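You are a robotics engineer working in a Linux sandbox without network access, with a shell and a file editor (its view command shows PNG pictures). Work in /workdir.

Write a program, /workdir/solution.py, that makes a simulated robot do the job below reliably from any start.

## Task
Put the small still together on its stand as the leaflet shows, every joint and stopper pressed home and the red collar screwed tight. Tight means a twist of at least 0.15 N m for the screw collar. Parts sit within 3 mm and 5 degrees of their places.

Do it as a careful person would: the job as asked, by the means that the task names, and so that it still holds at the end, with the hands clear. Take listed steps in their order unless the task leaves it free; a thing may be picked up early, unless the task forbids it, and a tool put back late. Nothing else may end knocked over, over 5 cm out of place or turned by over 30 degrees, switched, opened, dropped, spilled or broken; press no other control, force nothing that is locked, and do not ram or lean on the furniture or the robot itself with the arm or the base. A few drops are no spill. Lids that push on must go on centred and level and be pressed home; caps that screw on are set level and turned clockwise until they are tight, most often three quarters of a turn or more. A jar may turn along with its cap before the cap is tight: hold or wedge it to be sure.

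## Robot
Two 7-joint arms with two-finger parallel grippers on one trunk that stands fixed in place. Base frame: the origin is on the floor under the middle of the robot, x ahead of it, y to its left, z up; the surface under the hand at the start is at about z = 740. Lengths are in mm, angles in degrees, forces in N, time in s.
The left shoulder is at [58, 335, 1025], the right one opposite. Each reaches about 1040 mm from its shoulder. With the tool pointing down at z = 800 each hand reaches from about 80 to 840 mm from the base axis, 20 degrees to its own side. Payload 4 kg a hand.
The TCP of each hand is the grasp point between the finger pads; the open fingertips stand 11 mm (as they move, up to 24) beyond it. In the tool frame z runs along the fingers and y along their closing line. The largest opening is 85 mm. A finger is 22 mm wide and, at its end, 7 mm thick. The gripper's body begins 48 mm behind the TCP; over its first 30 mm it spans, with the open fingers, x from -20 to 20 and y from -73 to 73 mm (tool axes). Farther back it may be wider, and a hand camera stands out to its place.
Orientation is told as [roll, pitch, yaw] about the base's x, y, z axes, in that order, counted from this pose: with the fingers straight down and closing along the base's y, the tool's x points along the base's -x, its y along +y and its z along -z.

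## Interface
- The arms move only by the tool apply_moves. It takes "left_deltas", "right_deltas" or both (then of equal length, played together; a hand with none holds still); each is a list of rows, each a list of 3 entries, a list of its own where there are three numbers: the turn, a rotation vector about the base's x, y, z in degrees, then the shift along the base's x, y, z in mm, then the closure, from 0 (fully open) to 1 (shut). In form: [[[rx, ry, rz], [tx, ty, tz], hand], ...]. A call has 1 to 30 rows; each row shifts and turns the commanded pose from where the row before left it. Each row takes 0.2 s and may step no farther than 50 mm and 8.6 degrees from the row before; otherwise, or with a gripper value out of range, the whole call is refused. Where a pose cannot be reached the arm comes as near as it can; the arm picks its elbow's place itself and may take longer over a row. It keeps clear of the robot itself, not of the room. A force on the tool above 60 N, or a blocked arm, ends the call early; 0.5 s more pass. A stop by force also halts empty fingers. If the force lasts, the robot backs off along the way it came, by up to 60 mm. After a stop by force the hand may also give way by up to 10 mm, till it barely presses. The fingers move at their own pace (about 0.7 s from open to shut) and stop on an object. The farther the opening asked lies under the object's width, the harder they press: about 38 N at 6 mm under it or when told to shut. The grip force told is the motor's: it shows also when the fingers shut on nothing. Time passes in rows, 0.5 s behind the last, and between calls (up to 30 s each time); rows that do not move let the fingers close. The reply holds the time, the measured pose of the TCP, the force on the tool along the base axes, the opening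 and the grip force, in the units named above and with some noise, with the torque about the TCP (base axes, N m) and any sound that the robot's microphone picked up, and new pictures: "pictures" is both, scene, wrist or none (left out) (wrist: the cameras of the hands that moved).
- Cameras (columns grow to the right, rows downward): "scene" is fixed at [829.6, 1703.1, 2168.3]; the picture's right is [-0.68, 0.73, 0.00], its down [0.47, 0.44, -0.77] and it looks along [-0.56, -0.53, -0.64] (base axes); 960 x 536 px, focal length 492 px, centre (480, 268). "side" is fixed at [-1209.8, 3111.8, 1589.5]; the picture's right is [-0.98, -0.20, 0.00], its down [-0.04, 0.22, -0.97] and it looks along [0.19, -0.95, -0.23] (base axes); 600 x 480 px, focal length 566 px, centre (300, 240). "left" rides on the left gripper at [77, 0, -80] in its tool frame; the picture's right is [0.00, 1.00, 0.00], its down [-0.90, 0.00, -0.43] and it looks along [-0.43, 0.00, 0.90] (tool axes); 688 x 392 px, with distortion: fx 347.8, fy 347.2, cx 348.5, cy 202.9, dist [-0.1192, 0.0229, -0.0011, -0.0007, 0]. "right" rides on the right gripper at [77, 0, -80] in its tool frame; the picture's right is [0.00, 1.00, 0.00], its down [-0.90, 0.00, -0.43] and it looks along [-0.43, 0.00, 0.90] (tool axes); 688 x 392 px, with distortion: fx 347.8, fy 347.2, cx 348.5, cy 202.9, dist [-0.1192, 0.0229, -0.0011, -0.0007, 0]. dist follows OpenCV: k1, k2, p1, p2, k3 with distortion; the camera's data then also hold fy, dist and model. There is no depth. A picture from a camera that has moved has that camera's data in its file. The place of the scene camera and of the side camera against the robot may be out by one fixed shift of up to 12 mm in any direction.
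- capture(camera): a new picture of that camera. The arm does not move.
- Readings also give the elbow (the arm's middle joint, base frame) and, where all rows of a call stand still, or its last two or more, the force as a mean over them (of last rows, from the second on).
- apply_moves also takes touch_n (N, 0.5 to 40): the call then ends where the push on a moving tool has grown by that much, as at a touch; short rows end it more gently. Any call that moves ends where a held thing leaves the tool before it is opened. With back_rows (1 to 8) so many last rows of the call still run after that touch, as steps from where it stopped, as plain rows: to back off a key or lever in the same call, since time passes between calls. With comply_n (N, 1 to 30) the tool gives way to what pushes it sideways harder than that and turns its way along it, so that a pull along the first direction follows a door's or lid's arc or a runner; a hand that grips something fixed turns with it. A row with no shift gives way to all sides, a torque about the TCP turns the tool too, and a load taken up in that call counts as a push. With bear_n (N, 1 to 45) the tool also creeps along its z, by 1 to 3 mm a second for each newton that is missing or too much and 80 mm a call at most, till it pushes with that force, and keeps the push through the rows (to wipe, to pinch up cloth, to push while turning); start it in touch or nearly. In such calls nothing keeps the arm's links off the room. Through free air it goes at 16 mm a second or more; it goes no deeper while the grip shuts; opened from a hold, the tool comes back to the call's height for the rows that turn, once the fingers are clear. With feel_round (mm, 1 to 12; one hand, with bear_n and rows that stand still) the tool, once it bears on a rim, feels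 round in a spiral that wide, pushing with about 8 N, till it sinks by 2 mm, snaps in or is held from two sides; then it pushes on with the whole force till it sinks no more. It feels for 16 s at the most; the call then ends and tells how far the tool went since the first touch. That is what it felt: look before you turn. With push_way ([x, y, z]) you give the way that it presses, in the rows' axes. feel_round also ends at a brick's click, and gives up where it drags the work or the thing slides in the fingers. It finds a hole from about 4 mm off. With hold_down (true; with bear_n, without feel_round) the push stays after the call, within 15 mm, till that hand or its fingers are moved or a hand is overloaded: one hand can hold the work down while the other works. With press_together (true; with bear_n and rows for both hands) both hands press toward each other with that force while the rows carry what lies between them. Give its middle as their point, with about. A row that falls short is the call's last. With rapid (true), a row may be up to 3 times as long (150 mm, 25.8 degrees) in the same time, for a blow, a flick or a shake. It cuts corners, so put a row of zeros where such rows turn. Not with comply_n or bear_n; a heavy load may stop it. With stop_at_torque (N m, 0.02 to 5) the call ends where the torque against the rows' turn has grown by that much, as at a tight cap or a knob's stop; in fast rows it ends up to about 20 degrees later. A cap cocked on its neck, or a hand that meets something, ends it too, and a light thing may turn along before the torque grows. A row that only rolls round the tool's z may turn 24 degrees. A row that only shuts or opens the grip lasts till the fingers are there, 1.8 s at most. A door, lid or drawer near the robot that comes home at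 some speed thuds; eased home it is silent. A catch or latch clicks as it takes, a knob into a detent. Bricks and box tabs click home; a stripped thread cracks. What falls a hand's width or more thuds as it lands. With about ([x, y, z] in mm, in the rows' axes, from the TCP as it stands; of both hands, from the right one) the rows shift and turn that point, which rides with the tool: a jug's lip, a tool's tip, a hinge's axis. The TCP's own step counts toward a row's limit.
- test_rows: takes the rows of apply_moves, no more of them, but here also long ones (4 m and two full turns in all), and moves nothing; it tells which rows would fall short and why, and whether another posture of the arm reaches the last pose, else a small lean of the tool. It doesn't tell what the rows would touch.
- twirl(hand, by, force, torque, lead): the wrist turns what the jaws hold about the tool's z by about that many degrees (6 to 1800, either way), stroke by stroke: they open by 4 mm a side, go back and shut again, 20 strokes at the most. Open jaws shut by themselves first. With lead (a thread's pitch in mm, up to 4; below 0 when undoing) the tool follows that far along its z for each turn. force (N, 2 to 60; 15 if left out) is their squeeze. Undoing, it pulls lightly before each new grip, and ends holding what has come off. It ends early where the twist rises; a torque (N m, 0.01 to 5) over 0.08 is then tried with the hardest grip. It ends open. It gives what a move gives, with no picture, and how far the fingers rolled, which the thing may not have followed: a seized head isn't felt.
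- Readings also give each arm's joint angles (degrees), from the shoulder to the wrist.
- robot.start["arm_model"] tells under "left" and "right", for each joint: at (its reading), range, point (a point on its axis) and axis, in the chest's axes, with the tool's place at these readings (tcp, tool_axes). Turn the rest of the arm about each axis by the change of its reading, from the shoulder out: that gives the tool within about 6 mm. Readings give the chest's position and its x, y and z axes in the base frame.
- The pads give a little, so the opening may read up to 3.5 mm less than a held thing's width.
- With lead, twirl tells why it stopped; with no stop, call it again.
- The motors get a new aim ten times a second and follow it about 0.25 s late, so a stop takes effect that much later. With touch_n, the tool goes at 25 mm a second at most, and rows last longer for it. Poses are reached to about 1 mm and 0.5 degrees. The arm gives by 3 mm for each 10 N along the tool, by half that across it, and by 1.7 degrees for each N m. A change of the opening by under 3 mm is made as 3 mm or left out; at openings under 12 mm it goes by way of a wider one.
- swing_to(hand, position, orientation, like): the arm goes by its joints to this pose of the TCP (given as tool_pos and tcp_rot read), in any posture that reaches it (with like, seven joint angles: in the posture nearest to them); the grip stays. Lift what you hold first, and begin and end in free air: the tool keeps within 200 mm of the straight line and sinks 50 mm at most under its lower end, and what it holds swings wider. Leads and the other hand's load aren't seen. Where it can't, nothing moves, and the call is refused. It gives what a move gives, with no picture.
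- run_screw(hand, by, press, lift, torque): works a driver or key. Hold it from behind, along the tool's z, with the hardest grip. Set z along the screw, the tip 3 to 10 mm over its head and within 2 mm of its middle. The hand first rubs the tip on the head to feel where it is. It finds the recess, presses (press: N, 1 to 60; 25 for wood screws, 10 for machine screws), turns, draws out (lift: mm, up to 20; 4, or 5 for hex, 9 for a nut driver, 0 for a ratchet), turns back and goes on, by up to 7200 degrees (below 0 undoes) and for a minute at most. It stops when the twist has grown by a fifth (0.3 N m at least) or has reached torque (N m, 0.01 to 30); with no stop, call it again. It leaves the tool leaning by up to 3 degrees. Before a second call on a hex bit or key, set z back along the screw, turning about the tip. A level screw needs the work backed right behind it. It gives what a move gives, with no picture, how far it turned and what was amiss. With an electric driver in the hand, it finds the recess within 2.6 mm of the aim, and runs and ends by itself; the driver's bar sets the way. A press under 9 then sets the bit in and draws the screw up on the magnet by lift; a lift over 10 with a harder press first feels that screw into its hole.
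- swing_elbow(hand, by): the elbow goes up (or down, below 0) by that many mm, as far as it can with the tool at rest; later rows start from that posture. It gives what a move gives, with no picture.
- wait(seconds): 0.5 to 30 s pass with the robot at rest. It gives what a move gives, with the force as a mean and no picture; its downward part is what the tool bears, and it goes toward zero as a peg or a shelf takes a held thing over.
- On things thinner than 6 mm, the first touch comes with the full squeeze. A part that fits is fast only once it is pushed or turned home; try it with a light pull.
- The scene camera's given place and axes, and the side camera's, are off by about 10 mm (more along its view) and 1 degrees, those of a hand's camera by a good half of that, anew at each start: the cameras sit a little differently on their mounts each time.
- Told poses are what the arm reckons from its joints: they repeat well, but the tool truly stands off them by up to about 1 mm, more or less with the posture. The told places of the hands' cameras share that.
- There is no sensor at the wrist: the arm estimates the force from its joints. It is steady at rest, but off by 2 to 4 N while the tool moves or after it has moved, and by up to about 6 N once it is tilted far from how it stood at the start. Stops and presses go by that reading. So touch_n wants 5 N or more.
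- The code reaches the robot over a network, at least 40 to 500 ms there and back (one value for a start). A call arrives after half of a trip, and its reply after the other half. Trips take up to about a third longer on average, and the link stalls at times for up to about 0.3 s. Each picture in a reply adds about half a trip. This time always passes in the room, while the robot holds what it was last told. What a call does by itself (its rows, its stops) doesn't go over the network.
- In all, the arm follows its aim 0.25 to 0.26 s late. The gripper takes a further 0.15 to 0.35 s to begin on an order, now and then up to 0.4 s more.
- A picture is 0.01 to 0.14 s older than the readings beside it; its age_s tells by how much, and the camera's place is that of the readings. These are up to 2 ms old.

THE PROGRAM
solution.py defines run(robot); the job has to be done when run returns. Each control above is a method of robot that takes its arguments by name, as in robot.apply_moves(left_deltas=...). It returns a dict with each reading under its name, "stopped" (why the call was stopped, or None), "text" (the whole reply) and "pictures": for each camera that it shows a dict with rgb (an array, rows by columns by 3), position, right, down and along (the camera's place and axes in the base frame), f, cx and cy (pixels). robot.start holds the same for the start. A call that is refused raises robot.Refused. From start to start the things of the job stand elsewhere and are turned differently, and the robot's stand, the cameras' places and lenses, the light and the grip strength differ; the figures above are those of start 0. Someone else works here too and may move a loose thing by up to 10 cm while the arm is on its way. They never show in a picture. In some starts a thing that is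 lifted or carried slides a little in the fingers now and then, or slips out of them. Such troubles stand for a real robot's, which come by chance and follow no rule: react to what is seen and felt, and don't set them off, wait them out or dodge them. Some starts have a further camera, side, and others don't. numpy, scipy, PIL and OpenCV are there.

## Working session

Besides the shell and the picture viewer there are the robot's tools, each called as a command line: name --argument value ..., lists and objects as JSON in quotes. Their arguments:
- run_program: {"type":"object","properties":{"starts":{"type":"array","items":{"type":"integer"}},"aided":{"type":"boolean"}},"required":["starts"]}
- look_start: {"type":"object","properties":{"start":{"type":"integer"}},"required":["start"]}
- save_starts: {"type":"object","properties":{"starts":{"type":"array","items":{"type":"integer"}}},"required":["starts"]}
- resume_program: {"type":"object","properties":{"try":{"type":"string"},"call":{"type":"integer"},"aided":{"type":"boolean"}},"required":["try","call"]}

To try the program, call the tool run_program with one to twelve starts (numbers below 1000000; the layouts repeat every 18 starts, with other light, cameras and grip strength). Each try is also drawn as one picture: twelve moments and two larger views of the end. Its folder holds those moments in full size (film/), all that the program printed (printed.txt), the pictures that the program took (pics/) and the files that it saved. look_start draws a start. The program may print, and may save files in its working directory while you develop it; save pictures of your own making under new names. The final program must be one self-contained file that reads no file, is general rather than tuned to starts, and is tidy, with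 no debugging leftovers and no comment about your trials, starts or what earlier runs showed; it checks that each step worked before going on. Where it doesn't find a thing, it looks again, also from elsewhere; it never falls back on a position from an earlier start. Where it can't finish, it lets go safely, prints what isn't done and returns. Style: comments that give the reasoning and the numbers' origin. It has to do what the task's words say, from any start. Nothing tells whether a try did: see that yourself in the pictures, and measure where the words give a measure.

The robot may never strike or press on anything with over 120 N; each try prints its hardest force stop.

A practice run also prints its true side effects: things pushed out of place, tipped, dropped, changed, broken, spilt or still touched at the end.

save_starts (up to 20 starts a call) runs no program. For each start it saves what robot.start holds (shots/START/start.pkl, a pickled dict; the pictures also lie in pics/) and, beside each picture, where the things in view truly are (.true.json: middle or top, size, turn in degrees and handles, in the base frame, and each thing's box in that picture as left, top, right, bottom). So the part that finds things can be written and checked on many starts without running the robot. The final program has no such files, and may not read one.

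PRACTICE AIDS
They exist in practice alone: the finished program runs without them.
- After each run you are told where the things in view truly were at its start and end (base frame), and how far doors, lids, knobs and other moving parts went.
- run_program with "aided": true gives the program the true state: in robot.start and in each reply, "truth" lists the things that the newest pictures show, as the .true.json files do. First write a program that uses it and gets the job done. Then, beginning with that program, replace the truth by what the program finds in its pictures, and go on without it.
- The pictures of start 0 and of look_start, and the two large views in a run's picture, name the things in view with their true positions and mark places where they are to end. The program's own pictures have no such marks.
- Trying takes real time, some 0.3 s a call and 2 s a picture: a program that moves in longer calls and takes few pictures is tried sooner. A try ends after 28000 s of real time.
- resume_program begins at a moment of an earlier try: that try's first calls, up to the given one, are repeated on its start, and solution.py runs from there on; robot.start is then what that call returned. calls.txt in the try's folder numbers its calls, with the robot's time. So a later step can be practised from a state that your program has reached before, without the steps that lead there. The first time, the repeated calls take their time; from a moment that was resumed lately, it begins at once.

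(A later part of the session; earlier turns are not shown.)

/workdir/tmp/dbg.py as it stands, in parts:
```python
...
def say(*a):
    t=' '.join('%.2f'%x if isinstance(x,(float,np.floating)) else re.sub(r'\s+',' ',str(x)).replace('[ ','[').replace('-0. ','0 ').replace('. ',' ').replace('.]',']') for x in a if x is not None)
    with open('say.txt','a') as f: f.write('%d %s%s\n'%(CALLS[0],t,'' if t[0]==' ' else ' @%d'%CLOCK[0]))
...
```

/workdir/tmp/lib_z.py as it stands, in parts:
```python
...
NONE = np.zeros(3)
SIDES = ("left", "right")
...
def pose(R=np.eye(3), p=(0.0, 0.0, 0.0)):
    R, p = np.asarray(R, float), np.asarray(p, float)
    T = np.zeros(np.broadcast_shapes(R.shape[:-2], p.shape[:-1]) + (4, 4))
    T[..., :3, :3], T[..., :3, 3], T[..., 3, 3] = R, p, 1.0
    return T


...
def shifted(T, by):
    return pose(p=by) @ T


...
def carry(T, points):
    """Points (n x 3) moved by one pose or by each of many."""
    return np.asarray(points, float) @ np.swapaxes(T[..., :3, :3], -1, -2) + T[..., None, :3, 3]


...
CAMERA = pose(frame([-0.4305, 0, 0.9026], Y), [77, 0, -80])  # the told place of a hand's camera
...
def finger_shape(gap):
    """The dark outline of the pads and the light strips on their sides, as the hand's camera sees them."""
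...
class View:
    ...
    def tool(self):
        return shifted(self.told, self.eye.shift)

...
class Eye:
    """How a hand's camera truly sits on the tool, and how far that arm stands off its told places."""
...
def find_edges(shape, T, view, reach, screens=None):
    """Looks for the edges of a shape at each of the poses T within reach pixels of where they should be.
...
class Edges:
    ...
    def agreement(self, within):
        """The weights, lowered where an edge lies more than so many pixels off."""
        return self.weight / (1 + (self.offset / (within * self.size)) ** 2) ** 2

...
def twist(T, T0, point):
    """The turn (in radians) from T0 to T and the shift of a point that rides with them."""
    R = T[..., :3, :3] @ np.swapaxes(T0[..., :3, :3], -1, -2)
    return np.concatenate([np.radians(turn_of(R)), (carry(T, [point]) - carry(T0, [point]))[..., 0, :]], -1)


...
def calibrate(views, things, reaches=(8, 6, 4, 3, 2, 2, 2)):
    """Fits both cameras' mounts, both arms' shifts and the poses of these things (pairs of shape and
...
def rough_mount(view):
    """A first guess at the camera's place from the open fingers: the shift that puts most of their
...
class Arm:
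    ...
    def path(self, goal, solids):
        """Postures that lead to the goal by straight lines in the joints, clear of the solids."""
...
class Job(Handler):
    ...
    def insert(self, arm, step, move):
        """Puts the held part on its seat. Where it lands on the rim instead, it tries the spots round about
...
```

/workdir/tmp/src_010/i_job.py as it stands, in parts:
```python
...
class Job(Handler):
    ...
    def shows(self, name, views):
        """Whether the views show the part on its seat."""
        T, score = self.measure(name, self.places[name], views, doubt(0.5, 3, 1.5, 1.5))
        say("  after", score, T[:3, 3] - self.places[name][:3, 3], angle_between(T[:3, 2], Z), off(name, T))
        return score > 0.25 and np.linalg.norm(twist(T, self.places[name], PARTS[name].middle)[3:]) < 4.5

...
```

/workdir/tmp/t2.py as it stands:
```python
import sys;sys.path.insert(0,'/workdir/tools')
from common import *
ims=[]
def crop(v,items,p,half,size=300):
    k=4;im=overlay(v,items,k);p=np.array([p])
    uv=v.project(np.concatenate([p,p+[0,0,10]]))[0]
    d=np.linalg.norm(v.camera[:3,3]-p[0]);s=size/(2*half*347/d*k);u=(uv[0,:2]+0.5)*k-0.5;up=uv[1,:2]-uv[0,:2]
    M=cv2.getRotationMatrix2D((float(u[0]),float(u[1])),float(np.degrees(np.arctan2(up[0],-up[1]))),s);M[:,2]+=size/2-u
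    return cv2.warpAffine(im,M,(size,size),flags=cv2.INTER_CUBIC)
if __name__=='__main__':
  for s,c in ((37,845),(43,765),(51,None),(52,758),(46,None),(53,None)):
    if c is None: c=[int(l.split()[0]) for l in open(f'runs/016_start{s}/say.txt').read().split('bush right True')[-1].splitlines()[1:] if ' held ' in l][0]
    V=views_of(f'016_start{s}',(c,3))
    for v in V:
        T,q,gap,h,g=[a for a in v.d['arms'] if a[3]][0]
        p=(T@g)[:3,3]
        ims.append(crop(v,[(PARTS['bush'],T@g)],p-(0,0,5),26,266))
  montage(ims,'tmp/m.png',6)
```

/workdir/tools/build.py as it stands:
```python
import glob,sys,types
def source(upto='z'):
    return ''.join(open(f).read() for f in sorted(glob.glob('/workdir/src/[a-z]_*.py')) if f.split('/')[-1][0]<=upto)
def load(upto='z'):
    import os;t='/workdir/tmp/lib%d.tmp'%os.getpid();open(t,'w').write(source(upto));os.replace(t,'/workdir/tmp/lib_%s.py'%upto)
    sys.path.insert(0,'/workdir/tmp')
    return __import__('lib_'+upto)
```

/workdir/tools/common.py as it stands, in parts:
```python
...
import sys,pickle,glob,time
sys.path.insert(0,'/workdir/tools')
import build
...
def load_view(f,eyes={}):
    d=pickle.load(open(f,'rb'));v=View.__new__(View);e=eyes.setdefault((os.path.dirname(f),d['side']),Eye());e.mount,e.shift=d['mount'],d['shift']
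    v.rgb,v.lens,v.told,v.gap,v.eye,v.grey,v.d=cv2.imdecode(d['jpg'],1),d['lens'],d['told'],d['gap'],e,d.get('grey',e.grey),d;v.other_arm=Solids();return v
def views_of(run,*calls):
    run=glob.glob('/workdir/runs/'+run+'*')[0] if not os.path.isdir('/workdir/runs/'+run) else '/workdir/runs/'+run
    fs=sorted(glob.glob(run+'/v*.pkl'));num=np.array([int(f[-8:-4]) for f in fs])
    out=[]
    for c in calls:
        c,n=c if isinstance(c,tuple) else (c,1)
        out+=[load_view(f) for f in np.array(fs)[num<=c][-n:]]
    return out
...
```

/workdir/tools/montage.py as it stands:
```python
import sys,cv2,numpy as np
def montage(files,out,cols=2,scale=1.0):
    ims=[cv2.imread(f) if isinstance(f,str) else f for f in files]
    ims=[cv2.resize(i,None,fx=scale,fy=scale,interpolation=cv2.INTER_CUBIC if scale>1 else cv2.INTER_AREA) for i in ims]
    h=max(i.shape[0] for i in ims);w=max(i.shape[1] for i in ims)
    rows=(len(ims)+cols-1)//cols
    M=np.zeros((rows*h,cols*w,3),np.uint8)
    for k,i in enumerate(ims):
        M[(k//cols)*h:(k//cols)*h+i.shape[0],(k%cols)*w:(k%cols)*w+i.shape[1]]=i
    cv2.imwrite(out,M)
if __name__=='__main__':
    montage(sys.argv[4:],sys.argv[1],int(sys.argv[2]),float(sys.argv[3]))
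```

View /workdir/tmp/m.png

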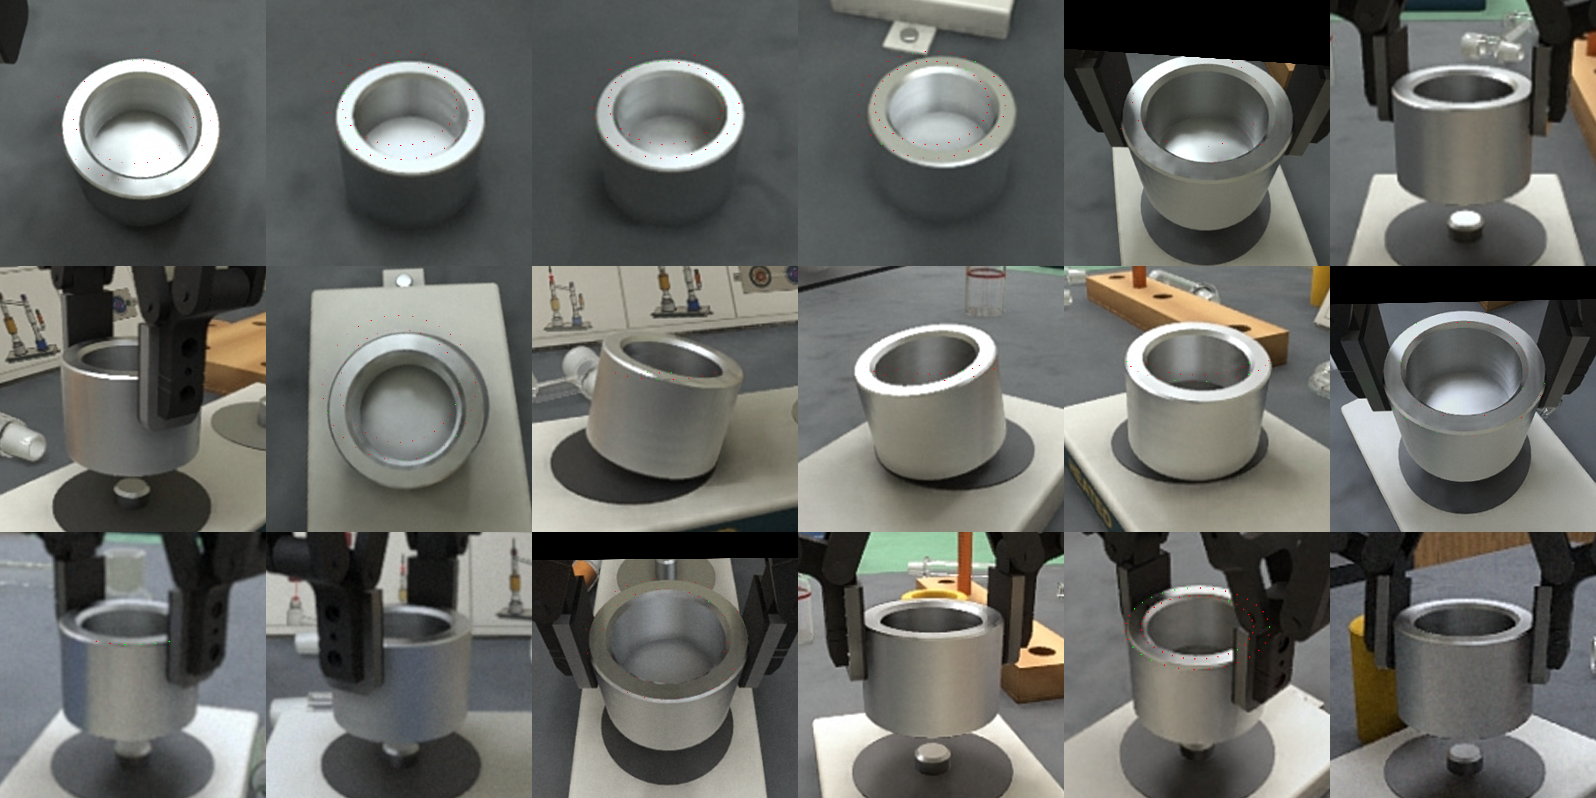

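```bash
cd /workdir; cat > tmp/t4.py <<'E'
import sys;sys.path.insert(0,'/workdir/tools')
from common import *
np.set_printoptions(precision=1)
for r in sorted(glob.glob('runs/016_*')+glob.glob('runs/015_*')):
    fs=sorted(glob.glob(r+'/v*.pkl'));out={}
    for f in fs[20:60]:
        d=pickle.load(open(f,'rb'));out[d['side']]=d
    st=d['places']['stand'][:3,3]
    print(r[5:],' '.join('%s %s %s'%(k[0],twist(out[k]['mount'],CAMERA,NONE)*np.repeat([57.3,1],3),out[k]['shift']) for k in SIDES if k in out),(st-np.array([round((st[0]-545)/50)*50+545,round((st[1]-12)/50)*50+12,740])))
E
python tmp/t4.py
```

```text
015_start19 l [  0.1   0.2  -0.1   4.6  -1.5 -12.8] [ 0.1  0.2 -0.4] r [ 0.3  0.9 -0.4  2.  -3.7  0.1] [-0.1 -0.2  0.4] [ 0.6  0.  -1.2]
015_start20 l [ 0.9  0.4  0.3  2.6  3.3 13.1] [ 0.7  0.8 -2.6] r [ 0.2 -1.   0.4 -1.4  1.6 -2.4] [-0.7 -0.8  2.6] [ 1.   1.1 -2.5]
015_start21 l [-0.9  0.2 -0.1 -4.   7.3  3.1] [-0.1 -0.1 -0.7] r [-0.2  0.4 -0.2  3.8 -5.2 -2.6] [0.1 0.1 0.7] [ 0.4 -0.2 -0.7]
015_start25 l [-0.1  0.7  0.7 -6.   3.6 15.6] [-0.1  0.9 -1.6] r [ 0.1 -0.4  0.2  0.7 -5.3 -7. ] [ 0.1 -0.9  1.6] [-1.5 -0.5  0.1]
015_start26 l [-0.2 -0.2 -0.1  1.6  0.4 -0.7] [ 0.6  0.1 -0.3] r [-0.3 -0.2  0.3  3.1  6.   6.1] [-0.6 -0.1  0.3] [ 0.2  1.6 -0.6]
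015_start27 l [-0.1 -0.3 -0.5  1.8 -1.2  7.1] [-0.1 -0.4 -0.4] r [ 0.1  0.4  0.2 -2.  -2.3 -1.2] [0.1 0.4 0.4] [-1.   0.6 -0.6]
015_start28 l [-0.1 -0.3  1.   7.  -1.  -2.2] [ 0.6 -0.3 -0.4] r [-0.1  0.2 -0.2 -0.9  5.4 -1.5] [-0.6  0.3  0.4] [-0.3  1.  -1. ]
015_start31 l [-0.2  0.5  0.1  8.2  2.3 -4. ] [ 0.4 -1.  -0.9] r [ 0.5 -0.5 -0.3 -4.9 -6.3  1.2] [-0.4  1.   0.9] [ 0.2 -0.7  0.1]
015_start32 l [-0.2 -0.6  0.6  5.3 -0.6 -0.8] [-0.8  0.1 -0.9] r [-0.3  0.   0.2  8.9 -0.5 -3.1] [ 0.8 -0.1  0.9] [-1.1 -0.4 -0.6]
015_start33 l [-0.4 -0.1 -0.3 -0.9 -7.6  0.9] [ 0.8 -0.2 -1.2] r [ 0.  -0.3 -0.1  8.2  0.6 -2.8] [-0.8  0.2  1.2] [ 2.1  0.3 -0.4]
015_start34  [ 2.1  0.3 -0.4]
015_start35  [ 2.1  0.3 -0.4]
016_start37 l [ -0.1   0.3  -0.3 -10.4  -1.4   5.2] [ 0.  -0.  -0.2] r [ 0.2  0.1 -0.1  0.4  5.6  9.6] [-0.  0.  1.] [-1.9  0.2 -0. ]
016_start38 l [ 0.4 -0.2 -0.   0.1  0.5 -4. ] [-0.1 -0.1  2.4] r [-0.7 -0.2 -0.2 -6.9  7.7  0.3] [0.1 0.1 1.2] [ 1.4  0.6 -0. ]
016_start39 l [ 0.1 -0.3 -0.4  1.7  1.9 -5.3] [-0.5  0.6 -0.3] r [-0.6 -0.2  0.1 -3.2  4.8 -6.4] [ 0.5 -0.6  0.9] [-0.7  1.1 -0. ]
016_start40 l [-0.5  0.6 -0.1  2.8  6.3 -4.8] [-0.5  0.2 -0.3] r [ 0.1 -0.3 -0.1 -3.  -7.6  3. ] [ 0.5 -0.2  1.1] [-0.1  0.6 -0. ]
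016_start41 l [ 0.4 -0.2 -0.3 -4.6  0.   6.2] [ 0.2  0.6 -0.4] r [ 0.4  0.1 -0.4 -2.1 -0.7 -5.9] [-0.2 -0.6  0.7] [ 0.5  1.  -0. ]
016_start43 l [-0.2  0.4 -0.3 -2.  -3.5  7. ] [ 0.2  0.3 -0.5] r [-0.4  0.1 -0.2  1.   1.8 -1.9] [-0.2 -0.3  1. ] [ 0.9 -0.1 -0. ]
016_start45 l [-0.1  0.3 -0.  -3.3  2.6  7.5] [-0.6 -0.2  0. ] r [ 0.3 -0.5 -0.3 -4.4  0.6  2.5] [0.6 0.2 0.6] [-0.9  0.8 -0. ]
016_start46 l [ 0.2  0.2 -0.4 -0.7  7.8  1.2] [ 0.2  0.1 -0.3] r [-0.2 -0.2  0.6 -0.2 -4.6  5. ] [-0.2 -0.1  0.6] [ 0.5  0.7 -0. ]
016_start50 l [-0.6  0.5  0.5 -4.1 -4.1 12. ] [-0.7 -1.7 -5.5] r [ 0.   0.1  0.4 -1.7 -0.3  5.2] [0.7 1.7 0.7] [0.  2.3 0. ]
016_start51 l [-0.1  0.2 -0.1  5.1  0.  -5.9] [-0.3 -0.3 -0. ] r [ 0.4 -0.4  0.4 -4.5  0.5  5.5] [0.3 0.3 0.5] [ 0.1  0.5 -0. ]
016_start52 l [ 0.2 -1.  -0.1  2.8  5.6 -2.6] [ 0.2  0.4 -0.2] r [-0.4 -0.   0.2 -0.1 -0.8  5.3] [-0.2 -0.4  1. ] [-0.3  0.1 -0. ]
016_start53 l [ 0.   0.2 -0.5  4.6 -4.4  6.3] [-0.5 -0.3 -0.1] r [-0.3  0.5  0.4  6.   0.2 -5.5] [0.5 0.3 1.5] [-0.2 -0.1 -0. ]
```

```bash
cd /workdir; cat > tmp/t5.py <<'E'
import sys;sys.path.insert(0,'/workdir/tools')
from common import *
np.set_printoptions(precision=1)
def rough2(views):
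    eye=views[0].eye
    for span,step,reach in ((24,4.0,7),(4,1.0,3)):
        shifts=np.array(list(itertools.product(np.arange(-span,span+0.1,step),repeat=3)))
        sc=sum(find_edges(finger_shape(v.gap),v.tool@pose(p=-shifts),v,reach).agreement(1.5*reach).sum(1) for v in views)
        eye.mount=shifted(eye.mount,shifts[np.argmax(sc)])
    return sc.max()
def score(views): return np.mean([ (lambda e:e.agreement(1.5).sum()/e.shows.sum())(find_edges(finger_shape(v.gap),v.tool[None],v,1)) for v in views])
for r in sorted(glob.glob('runs/016_*')+glob.glob('runs/015_*')):
    fs=sorted(glob.glob(r+'/v*.pkl'))[:8];out=[]
    if len(fs)<8: continue
    for k in (0,4):
        for new in (0,1):
            V=[load_view(f,{}) for f in fs[k:k+4]];e=Eye()
            for v in V: v.eye=e
            t=time.time()
            rough2(V) if new else rough_mount(V[-1])
            m0=(e.mount-CAMERA)[:3,3]
            calibrate(V,[])
            out.append('%s %.2f'%((e.mount-CAMERA)[:3,3],score(V)))
    print(r[5:],' | '.join(out),round(time.time()-t,1))
E
timeout 550 python tmp/t5.py
```

```text
015_start19 [  4.8  -1.4 -12.7] 0.89 | [  4.8  -1.4 -12.7] 0.89 | [ 2.2 -3.5  0.4] 0.89 | [ 2.2 -3.5  0.3] 0.89 0.6
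015_start20 [ 2.8  3.  13.2] 0.92 | [ 2.8  3.  13.2] 0.92 | [-1.8  1.2 -2.7] 0.82 | [-2.   1.3 -6.1] 0.90 0.6
015_start21 [-3.5  7.6  5.1] 0.78 | [-4.   7.1  3. ] 0.93 | [ 3.7 -4.9 -2.7] 0.90 | [ 3.7 -4.9 -2.7] 0.90 0.6
015_start25 [-5.8  3.4 10.8] 0.53 | [-5.9  3.4 17.2] 0.89 | [  4.5  -7.8 -12. ] 0.27 | [-0.7 -4.1 -6.3] 0.89 0.6
015_start26 [ 1.4  0.3 -0.9] 0.90 | [ 1.4  0.3 -0.9] 0.90 | [3.1 5.7 6. ] 0.94 | [3.1 5.7 6. ] 0.94 0.6
015_start27 [ 1.8 -1.   6.9] 0.89 | [ 1.8 -1.   6.9] 0.89 | [-1.8 -2.2 -1. ] 0.89 | [-1.8 -2.2 -1. ] 0.89 0.6
015_start28 [ 6.8 -1.4 -2.3] 0.92 | [ 6.8 -1.4 -2.3] 0.92 | [-0.8  5.4 -1.5] 0.95 | [-0.8  5.4 -1.5] 0.95 0.6
015_start31 [ 8.4  2.3 -0.8] 0.80 | [ 8.2  2.4 -3.8] 0.90 | [-5.2 -6.1  1. ] 0.88 | [-5.2 -6.1  1. ] 0.88 0.6
015_start32 [ 4.8 -0.6 -1.3] 0.94 | [ 4.8 -0.6 -1.3] 0.94 | [ 8.8 -0.5 -3.3] 0.95 | [ 8.8 -0.5 -3.3] 0.95 0.6
015_start33 [-1.  -7.4  0.9] 0.90 | [-1.  -7.4  0.9] 0.90 | [ 8.   0.8 -3. ] 0.95 | [ 8.   0.8 -3. ] 0.96 0.6
015_start34 [-1.6 -8.2  2.9] 0.90 | [-1.6 -8.2  2.9] 0.90 | [-1.4 -2.7  1.7] 0.89 | [-1.4 -2.7  1.7] 0.89 0.6
015_start35 [-0.4  3.3 -0.4] 0.91 | [-0.4  3.3 -0.4] 0.91 | [ 1.6 -6.  -8.4] 0.91 | [ 1.6 -6.  -8.4] 0.91 0.6
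016_start37 [-10.3  -1.3   5.3] 0.91 | [-10.3  -1.3   5.3] 0.91 | [0.5 5.5 9.7] 0.92 | [0.5 5.5 9.6] 0.92 0.6
016_start38 [ 0.   0.2 -3.7] 0.83 | [ 0.   0.3 -7. ] 0.91 | [-6.9  7.7  0.3] 0.88 | [-6.9  7.7  0.3] 0.88 0.6
016_start39 [ 1.5  2.1 -5.2] 0.92 | [ 1.5  2.1 -5.2] 0.92 | [-3.2  5.1 -6.3] 0.90 | [-3.2  5.1 -6.3] 0.90 0.6
016_start40 [ 3.   6.3 -4.8] 0.92 | [ 3.   6.3 -4.8] 0.92 | [-3.1 -7.4  2.8] 0.91 | [-3.1 -7.4  2.8] 0.91 0.6
016_start41 [-4.7  0.   6.2] 0.88 | [-4.7  0.   6.2] 0.88 | [-2.2 -1.  -5.9] 0.87 | [-2.2 -1.  -5.9] 0.87 0.6
016_start43 [-2.  -3.2  6.9] 0.88 | [-2.  -3.2  6.9] 0.88 | [ 1.1  1.8 -1.9] 0.93 | [ 1.1  1.8 -1.9] 0.93 0.6
016_start45 [-3.3  2.4  7.4] 0.94 | [-3.3  2.4  7.4] 0.94 | [-4.6  0.5  2.2] 0.91 | [-4.6  0.5  2.2] 0.91 0.6
016_start46 [-0.7  7.7  1.3] 0.93 | [-0.7  7.7  1.3] 0.93 | [-0.3 -4.9  4.9] 0.96 | [-0.3 -4.9  4.9] 0.96 0.6
016_start50 [-4.1 -4.6 11.4] 0.24 | [-8.4 -0.9 17.4] 0.91 | [-1.7 -0.4  5.3] 0.95 | [-1.7 -0.4  5.3] 0.95 0.6
016_start51 [ 5.  -0.  -5.9] 0.91 | [ 5.  -0.  -5.9] 0.91 | [-4.7  0.4  5.3] 0.89 | [-4.7  0.4  5.3] 0.89 0.6
016_start52 [ 2.3  5.3 -3. ] 0.91 | [ 2.3  5.3 -3. ] 0.91 | [-0.3 -1.   5. ] 0.90 | [-0.3 -1.   5. ] 0.90 0.6
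016_start53 [ 4.5 -4.2  6.2] 0.96 | [ 4.5 -4.2  6.2] 0.96 | [ 6.1  0.2 -5.6] 0.94 | [ 6.1  0.2 -5.6] 0.94 0.6
```

```bash
cd /workdir; python - <<'E'
import re,glob
for f in sorted(glob.glob('runs/01[456]_*/say.txt')):
    L=open(f).read().splitlines();name=None
    for i,l in enumerate(L):
        m=re.match(r'\d+ (aside )?([a-z ]+?) (left|right) ',l)
        if m and not l.split(' ',1)[1].startswith(' '): name=m.group(2)
        m=re.match(r'(\d+)  held ([\d.]+) (\[.*?\]) ([\d.]+) (\[.*?\])',l)
        if m and float(m.group(4))>float(m.group(2))+0.06:
            print(f[5:16],m.group(1),name,m.group(2),m.group(3),m.group(4),m.group(5),L[i+1].split('  ',1)[1])
E
```

```text
015_start19 137 plug 0.27 [0 0 0 1 -1.7 2.1] 0.42 [6.1 10.6 -0.1 -0.8 -0.6 -0.3] -> 0.52 err[-1.6 0.3 0.1] t90
015_start20 218 flask 0.07 [0 0 0 0.3 0.7 -0.4] 0.17 [10.3 -1.9 0.1 -1.1 -0.3 5.9] -> 0.20 err[-178.9 -171.3 78.9] t0
015_start20 231 flask 0.09 [0 0 0 -0.4 -0.8 -0.2] 0.31 [0.1 -10.8 -0.2 -7.3 0.6 -7.9] -> 0.45 err[-309.9 -495.5 0.7] t0
015_start20 280 flask 0.34 [-0.4 0.1 0 -0.2 -0.9 1.2] 0.51 [-4 1.3 -0.1 -1.6 -4.1 -3.4] -> 0.67 err[-172.4 -160.2 95.3] t0
015_start20 299 flask 0.31 [0.4 -0.2 0 1.9 3.7 -0.5] 0.59 [4.5 -2.6 0 2 4.6 -7 ] -> 0.73 err[-340.8 -613.5 -4.2] t0
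015_start25 138 heating block 0.35 [-0.1 0.2 0 0.3 0.3 -0.9] 0.42 [-1.1 1.3 0 -0.7 -0.7 -1.1] -> 0.44 err[-1.7 -0.7 -1.3] t0
015_start26 131 plug 0.29 [0 0 0 0.9 0.6 1.6] 0.38 [0 -6.9 -0.1 2.5 -0.4 1.3] -> 0.25 err[0.9 0.6 1.9] t91
015_start26 187 cork mat 0.39 [-0.2 -0.6 0 -2 0.7 -2 ] 0.46 [0.2 -2.9 0 -0.8 -0.2 -3.1] -> 0.53 err[0.1 0.8 0.4] t2
016_start37 89 gauze 0.45 [0.1 -0.2 0.5 -0.3 -0.5 -1 ] 0.52 [0.3 -0.5 1.2 -0.1 -0.8 -1 ] -> 0.49 err[-0.2 0.6 0.8] t90
016_start37 144 plug 0.30 [0 0 0 1.5 -1.5 1.2] 0.42 [3.8 6.5 0.2 2.5 -0.2 -0.9] -> 0.60 err[-0.3 0.3 -0.4] t90
016_start37 288 column 0.30 [-1.1 -0.4 0 0 -0.3 -0.5] 0.46 [-2.1 -0.8 0 0.8 -2.6 -3.6] -> 0.52 err[-0.9 0.1 -0.3] t2
016_start37 355 gauze 0.41 [0.1 -0.1 0 0.9 0.5 -0.7] 0.61 [3.1 -2.1 0.1 2.6 3.2 2.2] -> 0.68 err[-0.2 -0.5 1.4] t3
016_start37 845 bush 0.33 [0 0 0 0.1 0.9 2.1] 0.43 [-5.9 9.9 0 -1.1 -1 1.4] -> 0.38 err[-0.8 -2.5 0.5] t7
016_start38 314 receiver 0.30 [0.1 0.2 0 1.7 -0.4 0.2] 0.59 [0.5 -0.1 0 0.6 0.4 -6.6] -> 0.51 err[-0.7 -0.9 2 ] t2
016_start38 637 bridge 0.12 [0.1 0.1 -0.6 -0.5 1.7 -1.4] 0.23 [0.2 -1.6 -1.8 1.3 5.2 -9.9] -> 0.23 err[0.3 10.6 0.5] t7
016_start38 878 plug 0.45 [0 0 0 -0.8 -1.5 -2 ] 0.67 [-7.1 0.2 0 -0.9 -3.7 -2.4] -> 0.67 err[0.3 -0.1 0.1] t2
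016_start38 910 plug 0.32 [0 0 0 0.8 -0.9 2.6] 0.42 [-7.1 -7.4 0.1 3.1 -2.7 2.6] -> 0.47 err[1.3 -0.2 1.4] t0
016_start38 1040 collar 0.62 [-0.3 0.2 0 0.8 0.2 2.3] 0.68 [-2.4 2.1 0 0.4 -0.1 2.3] -> 0.74 err[1.6 0 2 ] t0
016_start38 1132 thermometer 0.33 [0 0 0 -0.1 -0.7 1 ] 0.60 [-5.5 5.2 0 -4.9 -6.9 5 ] -> 0.60 err[0.1 -2.2 3.9] t0
016_start38 1170 thermometer 0.62 [0.2 -0.1 0 0.4 0.2 0 ] 0.70 [0.4 -1.1 0 1.4 0.6 0.1] -> 0.69 err[0.7 -3 3.4] t7
016_start38 1244 thermometer 0.64 [-0.1 -0.4 -0.1 -0.6 0.2 -1.6] 0.72 [-2.1 -2.5 -0.1 1.5 -1.7 -2.5] -> 0.78 err[-0.5 -1.1 3.8] t16
016_start38 1301 thermometer 0.14 [0.1 0 0 -0.2 -1.9 0.5] 0.25 [3.4 -0.7 0 1.6 4.5 8.8] -> 0.25 err[2 1.9 -38 ] t0
016_start38 1311 thermometer 0.15 [0 0.1 0 1.1 -1 1.1] 0.24 [0 -7.5 0.1 9.4 -0.4 -12.9] -> 0.24 err[-36.6 -0.4 -4.2] t94
016_start39 252 receiver 0.52 [-0.2 -0.1 0 -0.1 -0.4 -0.1] 0.59 [-2.5 -0.2 0 0 -2.9 -0.4] -> 0.66 err[-0.9 -0.8 -0.1] t0
016_start39 293 gauze 0.63 [-0.1 0 0 0.6 -0.5 1 ] 0.82 [1 -0.3 0 0.7 -0.1 5.9] -> 0.81 err[-0.7 0 1.8] t0
016_start40 567 bridge 0.43 [0 -0.1 0.7 0.2 -1.8 0.5] 0.61 [-3.8 -1.5 -1.3 1.2 2.2 -3.4] -> 0.61 err[-0.2 2.8 -0.9] t2
016_start40 699 bush 0.33 [0 0 0 -0.1 0.5 1.8] 0.41 [-8.8 5.1 -0.1 -1.4 -1 2 ] -> 0.37 err[-1.7 0.5 2.1] t2
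016_start41 390 adaptor 0.45 [-0.9 0.9 0.8 -0.6 0 -0.9] 0.53 [-1.6 2.1 0.7 -1.5 -0.6 -1.5] -> 0.58 err[-0.5 0.6 1.1] t0
016_start43 256 receiver 0.25 [0 0 0 -0.9 0.6 -1.1] 0.58 [-1.6 -1.1 0 0.9 -1.4 -4.5] -> 0.59 err[1.3 -0.3 0.4] t1
016_start43 679 bridge 0.39 [-0.2 0 0.5 0.4 -0.9 -0.6] 0.48 [-6.1 -0.1 0.1 0.4 -5.9 -0.7] -> 0.53 err[0.4 -0.5 -3 ] t4
016_start43 765 bush 0.28 [0 0.1 0 0.3 -0.1 -0.7] 0.43 [-5.8 9.7 0 -1.4 -0.9 0.4] -> 0.32 err[-0.8 -0.8 0.1] t4
016_start45 81 heating block 0.13 [0 0.1 0 -0.3 -0.3 0.4] 0.65 [-0.3 0 0 -0.9 -0.7 -4 ] -> 0.65 err[-1 -0.4 -0.2] t1
016_start45 913 plug 0.21 [0 0 0 -0.9 -0.5 -0.8] 0.39 [15.8 -0.2 0 -0.5 3.6 0.1] -> 0.40 err[-0.8 -1.9 -0.2] t16
016_start46 115 cork mat 0.49 [0.1 0.1 0 1.1 -0.6 -0.2] 0.57 [1 1.6 0 0.9 -0.4 -0.1] -> 0.70 err[0.7 0.4 0.6] t0
016_start50 95 heating block 0.17 [-0.2 0 0 -0.4 -0.6 -0.7] 0.38 [3.8 -2.3 0 2.9 8.1 -0.3] -> 0.63 err[2.1 8.2 -0.1] t0
016_start50 219 cork mat 0.28 [0 0.1 0 -0.3 -0.2 -1.5] 0.37 [1.9 3.8 0 -0.4 -0.2 -2.3] -> 0.32 err[-4.2 -3.1 -4.3] t0
016_start50 253 cork mat 0.17 [0 0 0 0.2 0.6 -1 ] 0.26 [-3.6 -5.5 0 0.4 0.2 0 ] -> 0.36 err[-4.7 -3.1 -4.5] t4
016_start50 295 flask 0.31 [0 -0.1 0 -1.2 -0.7 -0.9] 0.54 [1.3 -1.5 0 -3 2 0.6] -> 0.69 err[-0.2 1.6 0.3] t0
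016_start50 406 flask 0.40 [0.1 0 0 -1.8 1.9 0 ] 0.55 [1.2 1.2 -0.1 -4.1 4.3 -0.4] -> 0.67 err[-0.2 1.8 -0.1] t1
016_start50 503 flask 0.16 [0 0 0 0.1 0.7 -0.7] 0.55 [-1.3 1.4 0 0.3 0.8 -8 ] -> 0.76 err[1.6 0.6 -7.3] t1
016_start51 250 receiver 0.52 [0.4 0.4 0 -0.3 0.3 0.9] 0.63 [1.5 1.5 0 -1.5 1.4 1.1] -> 0.56 err[-0.6 0.1 0.6] t0
016_start51 745 bush 0.36 [0 0 0 0.3 0.7 1.7] 0.44 [-7.2 1.9 0 -0.1 -0.9 1.7] -> 0.37 err[-0.1 -3 0.1] t2
016_start52 128 cork mat 0.55 [-1 0.4 0 -0.1 -0.2 -0.3] 0.68 [-2 1 0 -0.2 -0.2 -0.3] -> 0.73 err[-0.1 0.1 -0.2] t0
016_start52 311 gauze 0.39 [0.1 -0.2 0 0.6 -0.6 0.6] 0.48 [1.9 -0.5 0 -2.1 5.4 2.7] -> 0.69 err[-1.7 0.2 0.1] t0
016_start52 1152 thermometer 0.50 [-0.3 0 0 0.7 -0.4 -0.6] 0.57 [-2.1 0.1 0.1 0.7 -2.2 -0.5] -> 0.68 err[-0.4 0 2.2] t1
016_start52 1264 thermometer 0.40 [0 -0.2 -0.3 -1.8 0.4 2.2] 0.56 [0 -0.4 -2.1 -1.8 2.6 2 ] -> 0.60 err[1.4 0.2 0.4] t90
016_start52 1347 thermometer 0.64 [-0.1 0.2 0 0.1 -0.2 -0.2] 0.71 [-2.4 1.6 0 -1.3 -2.5 -0.4] -> 0.73 err[-0.3 0.5 2.2] t1
016_start52 1384 thermometer 0.52 [0.3 -0.4 0 0.5 2.4 0.5] 0.67 [4.8 -2.3 0 2.6 7 0.7] -> 0.69 err[-0.6 0.5 1.9] t6
016_start53 89 plug 0.27 [0 0 0 -0.4 -0.5 1.1] 0.37 [-9.5 -5.5 -0.3 -0.5 -0.2 2.8] -> 0.34 err[-0.6 -0.9 0.3] t90
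016_start53 589 bridge 0.33 [-0.4 -0.1 0.2 0.5 -0.4 0.5] 0.49 [-6.3 -0.1 0.5 0.2 -4.7 2.6] -> 0.53 err[0.1 -0.3 -0.7] t6
```

```bash
cd /workdir; awk '/^[0-9]+ bridge (left|right) True/{f=1} f' runs/016_start45/say.txt | grep -v "refused" | cut -c1-150 | head -34; for d in runs/016_start* runs/015_start*; do awk '/^[0-9]+ bridge (left|right) True/{f=1} /^[0-9]+ (plug|aside)/{f=0} f' $d/say.txt | grep "tower\|mouth\|low\|pressed\|snap" | cut -c1-120 | sed 's/^[0-9]* *//; s/ \[[^]]*\]$/&/; s/err.*//' | sed -E 's/(low [-0-9.]+) .*/\1/' | tr '\n' '|' | cut -c1-330; echo; done
```

```text
599 bridge right True 0.45 [594.1 -97.2 959.5] 90.00 tilts 8.31 11.31 @1141
603  seen 0.21 [[-0.2 -0.4 -0.9]] err[-0.2 0.6 -0.6] t3
617 inspect ['bridge'] bridge [439 -281 777] t3 err[-0.9 -0.4 0.2] t3 missing [] @1172
617 !! the bridge isn't where it was @1172
617 bridge right True 0.70 [594.1 -97.2 959.5] 90.00 tilts 8.31 11.31 @1172
623  seen 0.51 [[-0.2 -0.3 -0.4]] err[-1.2 -0.7 -0.2] t3
625  seen 0.48 [[0 -0.4 -0.4]] err[-1.2 -1.1 -0.2] t3
627  grip 13.20 12.00 [-1.9 1.5 2.7]
641  tower 0.36 -89.29 5.41 err[-1 0.3 -2.8] t5
641  mouth 0.44 [-5.7 3.3 3.8]
641  mouth 0.62 [0.4 0.1 0.3]
641  held 0.44 [0.1 -0.2 0 0.4 -0.4 0 ] 0.44 [0.1 -0.4 0 0.5 -0.4 0 ]
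641  -> 0.53 err[0.1 -0.9 -0.2] t0
648  low 3.97 [-2.3 0.7 2.8]
652  low 14.34 [-0.9 1 13.8]
653  low 14.34 [-1.6 1 3.3]
666  press 0.0:7 -0.1:10 -0.3:14 -0.4:17 -0.5:20 -0.8:24 -0.9:26 -1.0:29 -1.5:33 -1.6:36 -1.6:37 -1.7:38 -1.2:3 [-3.1 3.8]
671  low 14.94 [-0.9 -0.8 4.7]
672  low 13.84 [-1.7 0.9 1.9]
681  press -0.1:4 -0.2:8 -0.5:12 -0.7:16 -0.8:19 -0.8:22 -1.3:26 -1.3:28 -0.8:3 [-2.6 1.2]
686  low 13.44 [-1.4 1 6.9]
687  low 13.34 [-1.2 1.8 2.1]
698  press -0.1:5 -0.2:9 -0.3:13 -0.5:16 -0.7:21 -1.6:22 -2.7:25 -3.5:28 -4.0:28 -4.4:31 -3.8:2 [-2.1 5.1]
701  after 0.40 [-0.5 0.7 9.5] 0.53 err[1.9 -10.8 -3.7] t7
714  after 0.17 [1.8 -2.4 3.6] 1.71 err[13.3 7.4 1.3] t2
714  over left 2.18 8.00 11.59
722  low 1.94 [-1.3 -0.9 1.7]
728  note stopped in row 2 (left hand): the held thing left the tool; the commanded pose is now the measured one
734  note heard: snap
735  press -0.3:5 -0.5:8 -0.6:11 -2.2:12 -3.0:15 -0.6:3 -0.6:8 -0.6:11 -2.4:13 -2.3:16 -2.2:20 -4.3:21 9.5:-1 [-1.1 0.8]
735  pressed on 11.44
736 plug right True 7.71 [594.1 -142.2 930 ] 60.00 tilts 15.00 105.00 @1361
743  seen 0.68 [[1 -0.5 -0.7]] err[-0.2 0.1 -1 ] t90
745  seen 0.75 [[0.2 -0.1 -0.9]] err[0 0 -1.2] t90
tower 0.42 -87.98 4.84 |mouth 0.46 [-0.1 -0.1 0.2]|mouth 0.41 [-1.8 -2.3 1.5]|low -0.26|low 12.50|low 0.80|low 0.81|note heard: snap|pressed on -0.39|

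tower 0.41 -87.01 3.57 |mouth 0.50 [0 0 -0.1]|mouth 0.39 [-0.9 0.5 -0.5]|low -1.18|low 12.50|low 3.50|note heard: snap|


tower 0.53 -88.19 1.09 |mouth 0.63 [0 0.1 -0.1]|mouth 0.37 [-2.1 -2 2.2]|low -0.36|low 11.99|low 0.29|low 1.88|note heard: snap|pressed on 0.48|

tower 0.49 -87.40 0.97 |mouth 0.58 [0.2 0.1 -0.2]|mouth 0.43 [0.1 -0.4 -1.7]|low 0.32|low 12.09|low 2.79|note heard: snap|

tower 0.52 -88.47 1.29 |mouth 0.61 [-0.2 0.1 -0.1]|mouth 0.51 [1.5 -0.3 -0.1]|low -0.28|low 12.16|low -0.24|note heard: snap|

tower 0.36 -89.29 5.41 |mouth 0.44 [-5.7 3.3 3.8]|mouth 0.62 [0.4 0.1 0.3]|low 3.97|low 14.34|low 14.34|low 14.94|low 13.84|low 13.44|low 13.34|low 1.94|note heard: snap|pressed on 11.44|

tower 0.49 -90.14 3.13 |mouth 0.67 [0 0 -0.2]|mouth 0.67 [-0.6 -0.5 0.2]|low 0.90|low 11.99|low 0.79|note heard: snap|


tower 0.53 -87.22 4.26 |mouth 0.63 [0 0.2 -0.1]|mouth 0.46 [-2.9 -1.1 2.3]|low 0.75|low 17.25|low 11.65|low -0.65|low 2.08|note heard: snap|pressed on 0.68|

tower 0.36 -88.51 1.61 |mouth 0.38 [4 0.7 -2.3]|mouth 0.63 [0.5 -0.7 0.1]|low 8.52|low 8.62|low 0.62|low 12.43|low 2.03|note heard: snap|

tower 0.48 -88.06 3.98 |mouth 0.69 [0.3 0.5 -0.5]|mouth 0.51 [-0.6 -0.1 -0.5]|low -0.05|low 12.91|low 1.51|low 2.18|note heard: snap|pressed on 0.78|








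tower 0.49 -88.43 0.87 |mouth 0.57 [0 0 0.1]|mouth 0.52 [0 0.9 -0.4]|low -0.30|low 11.43|low -0.67|low 0.98|note heard: snap|pressed on -0.02|
```

```bash
cd /workdir; cat > tmp/t3.py <<'E'
import sys;sys.path.insert(0,'/workdir/tmp')
from t2 import *
for s in (45,52,37,51,40):
    c=[int(l.split()[0]) for l in open(f'runs/016_start{s}/say.txt').read().split('bridge right True')[-1].splitlines()[1:] if ' held ' in l][0] if 'bridge right True' in open(f'runs/016_start{s}/say.txt').read() else [int(l.split()[0]) for l in open(f'runs/016_start{s}/say.txt').read().split('bridge left True')[-1].splitlines()[1:] if ' held ' in l][0]
    for v in views_of(f'016_start{s}',(c,2)):
        T,q,gap,h,g=[a for a in v.d['arms'] if a[3]][0]
        ims.append(crop(v,[],carry(T@g,[(60,0,-20)])[0],115,500)[70:430])
montage(ims,'tmp/m.png',4)
E
python tmp/t3.py
```

```text
(no output)
```

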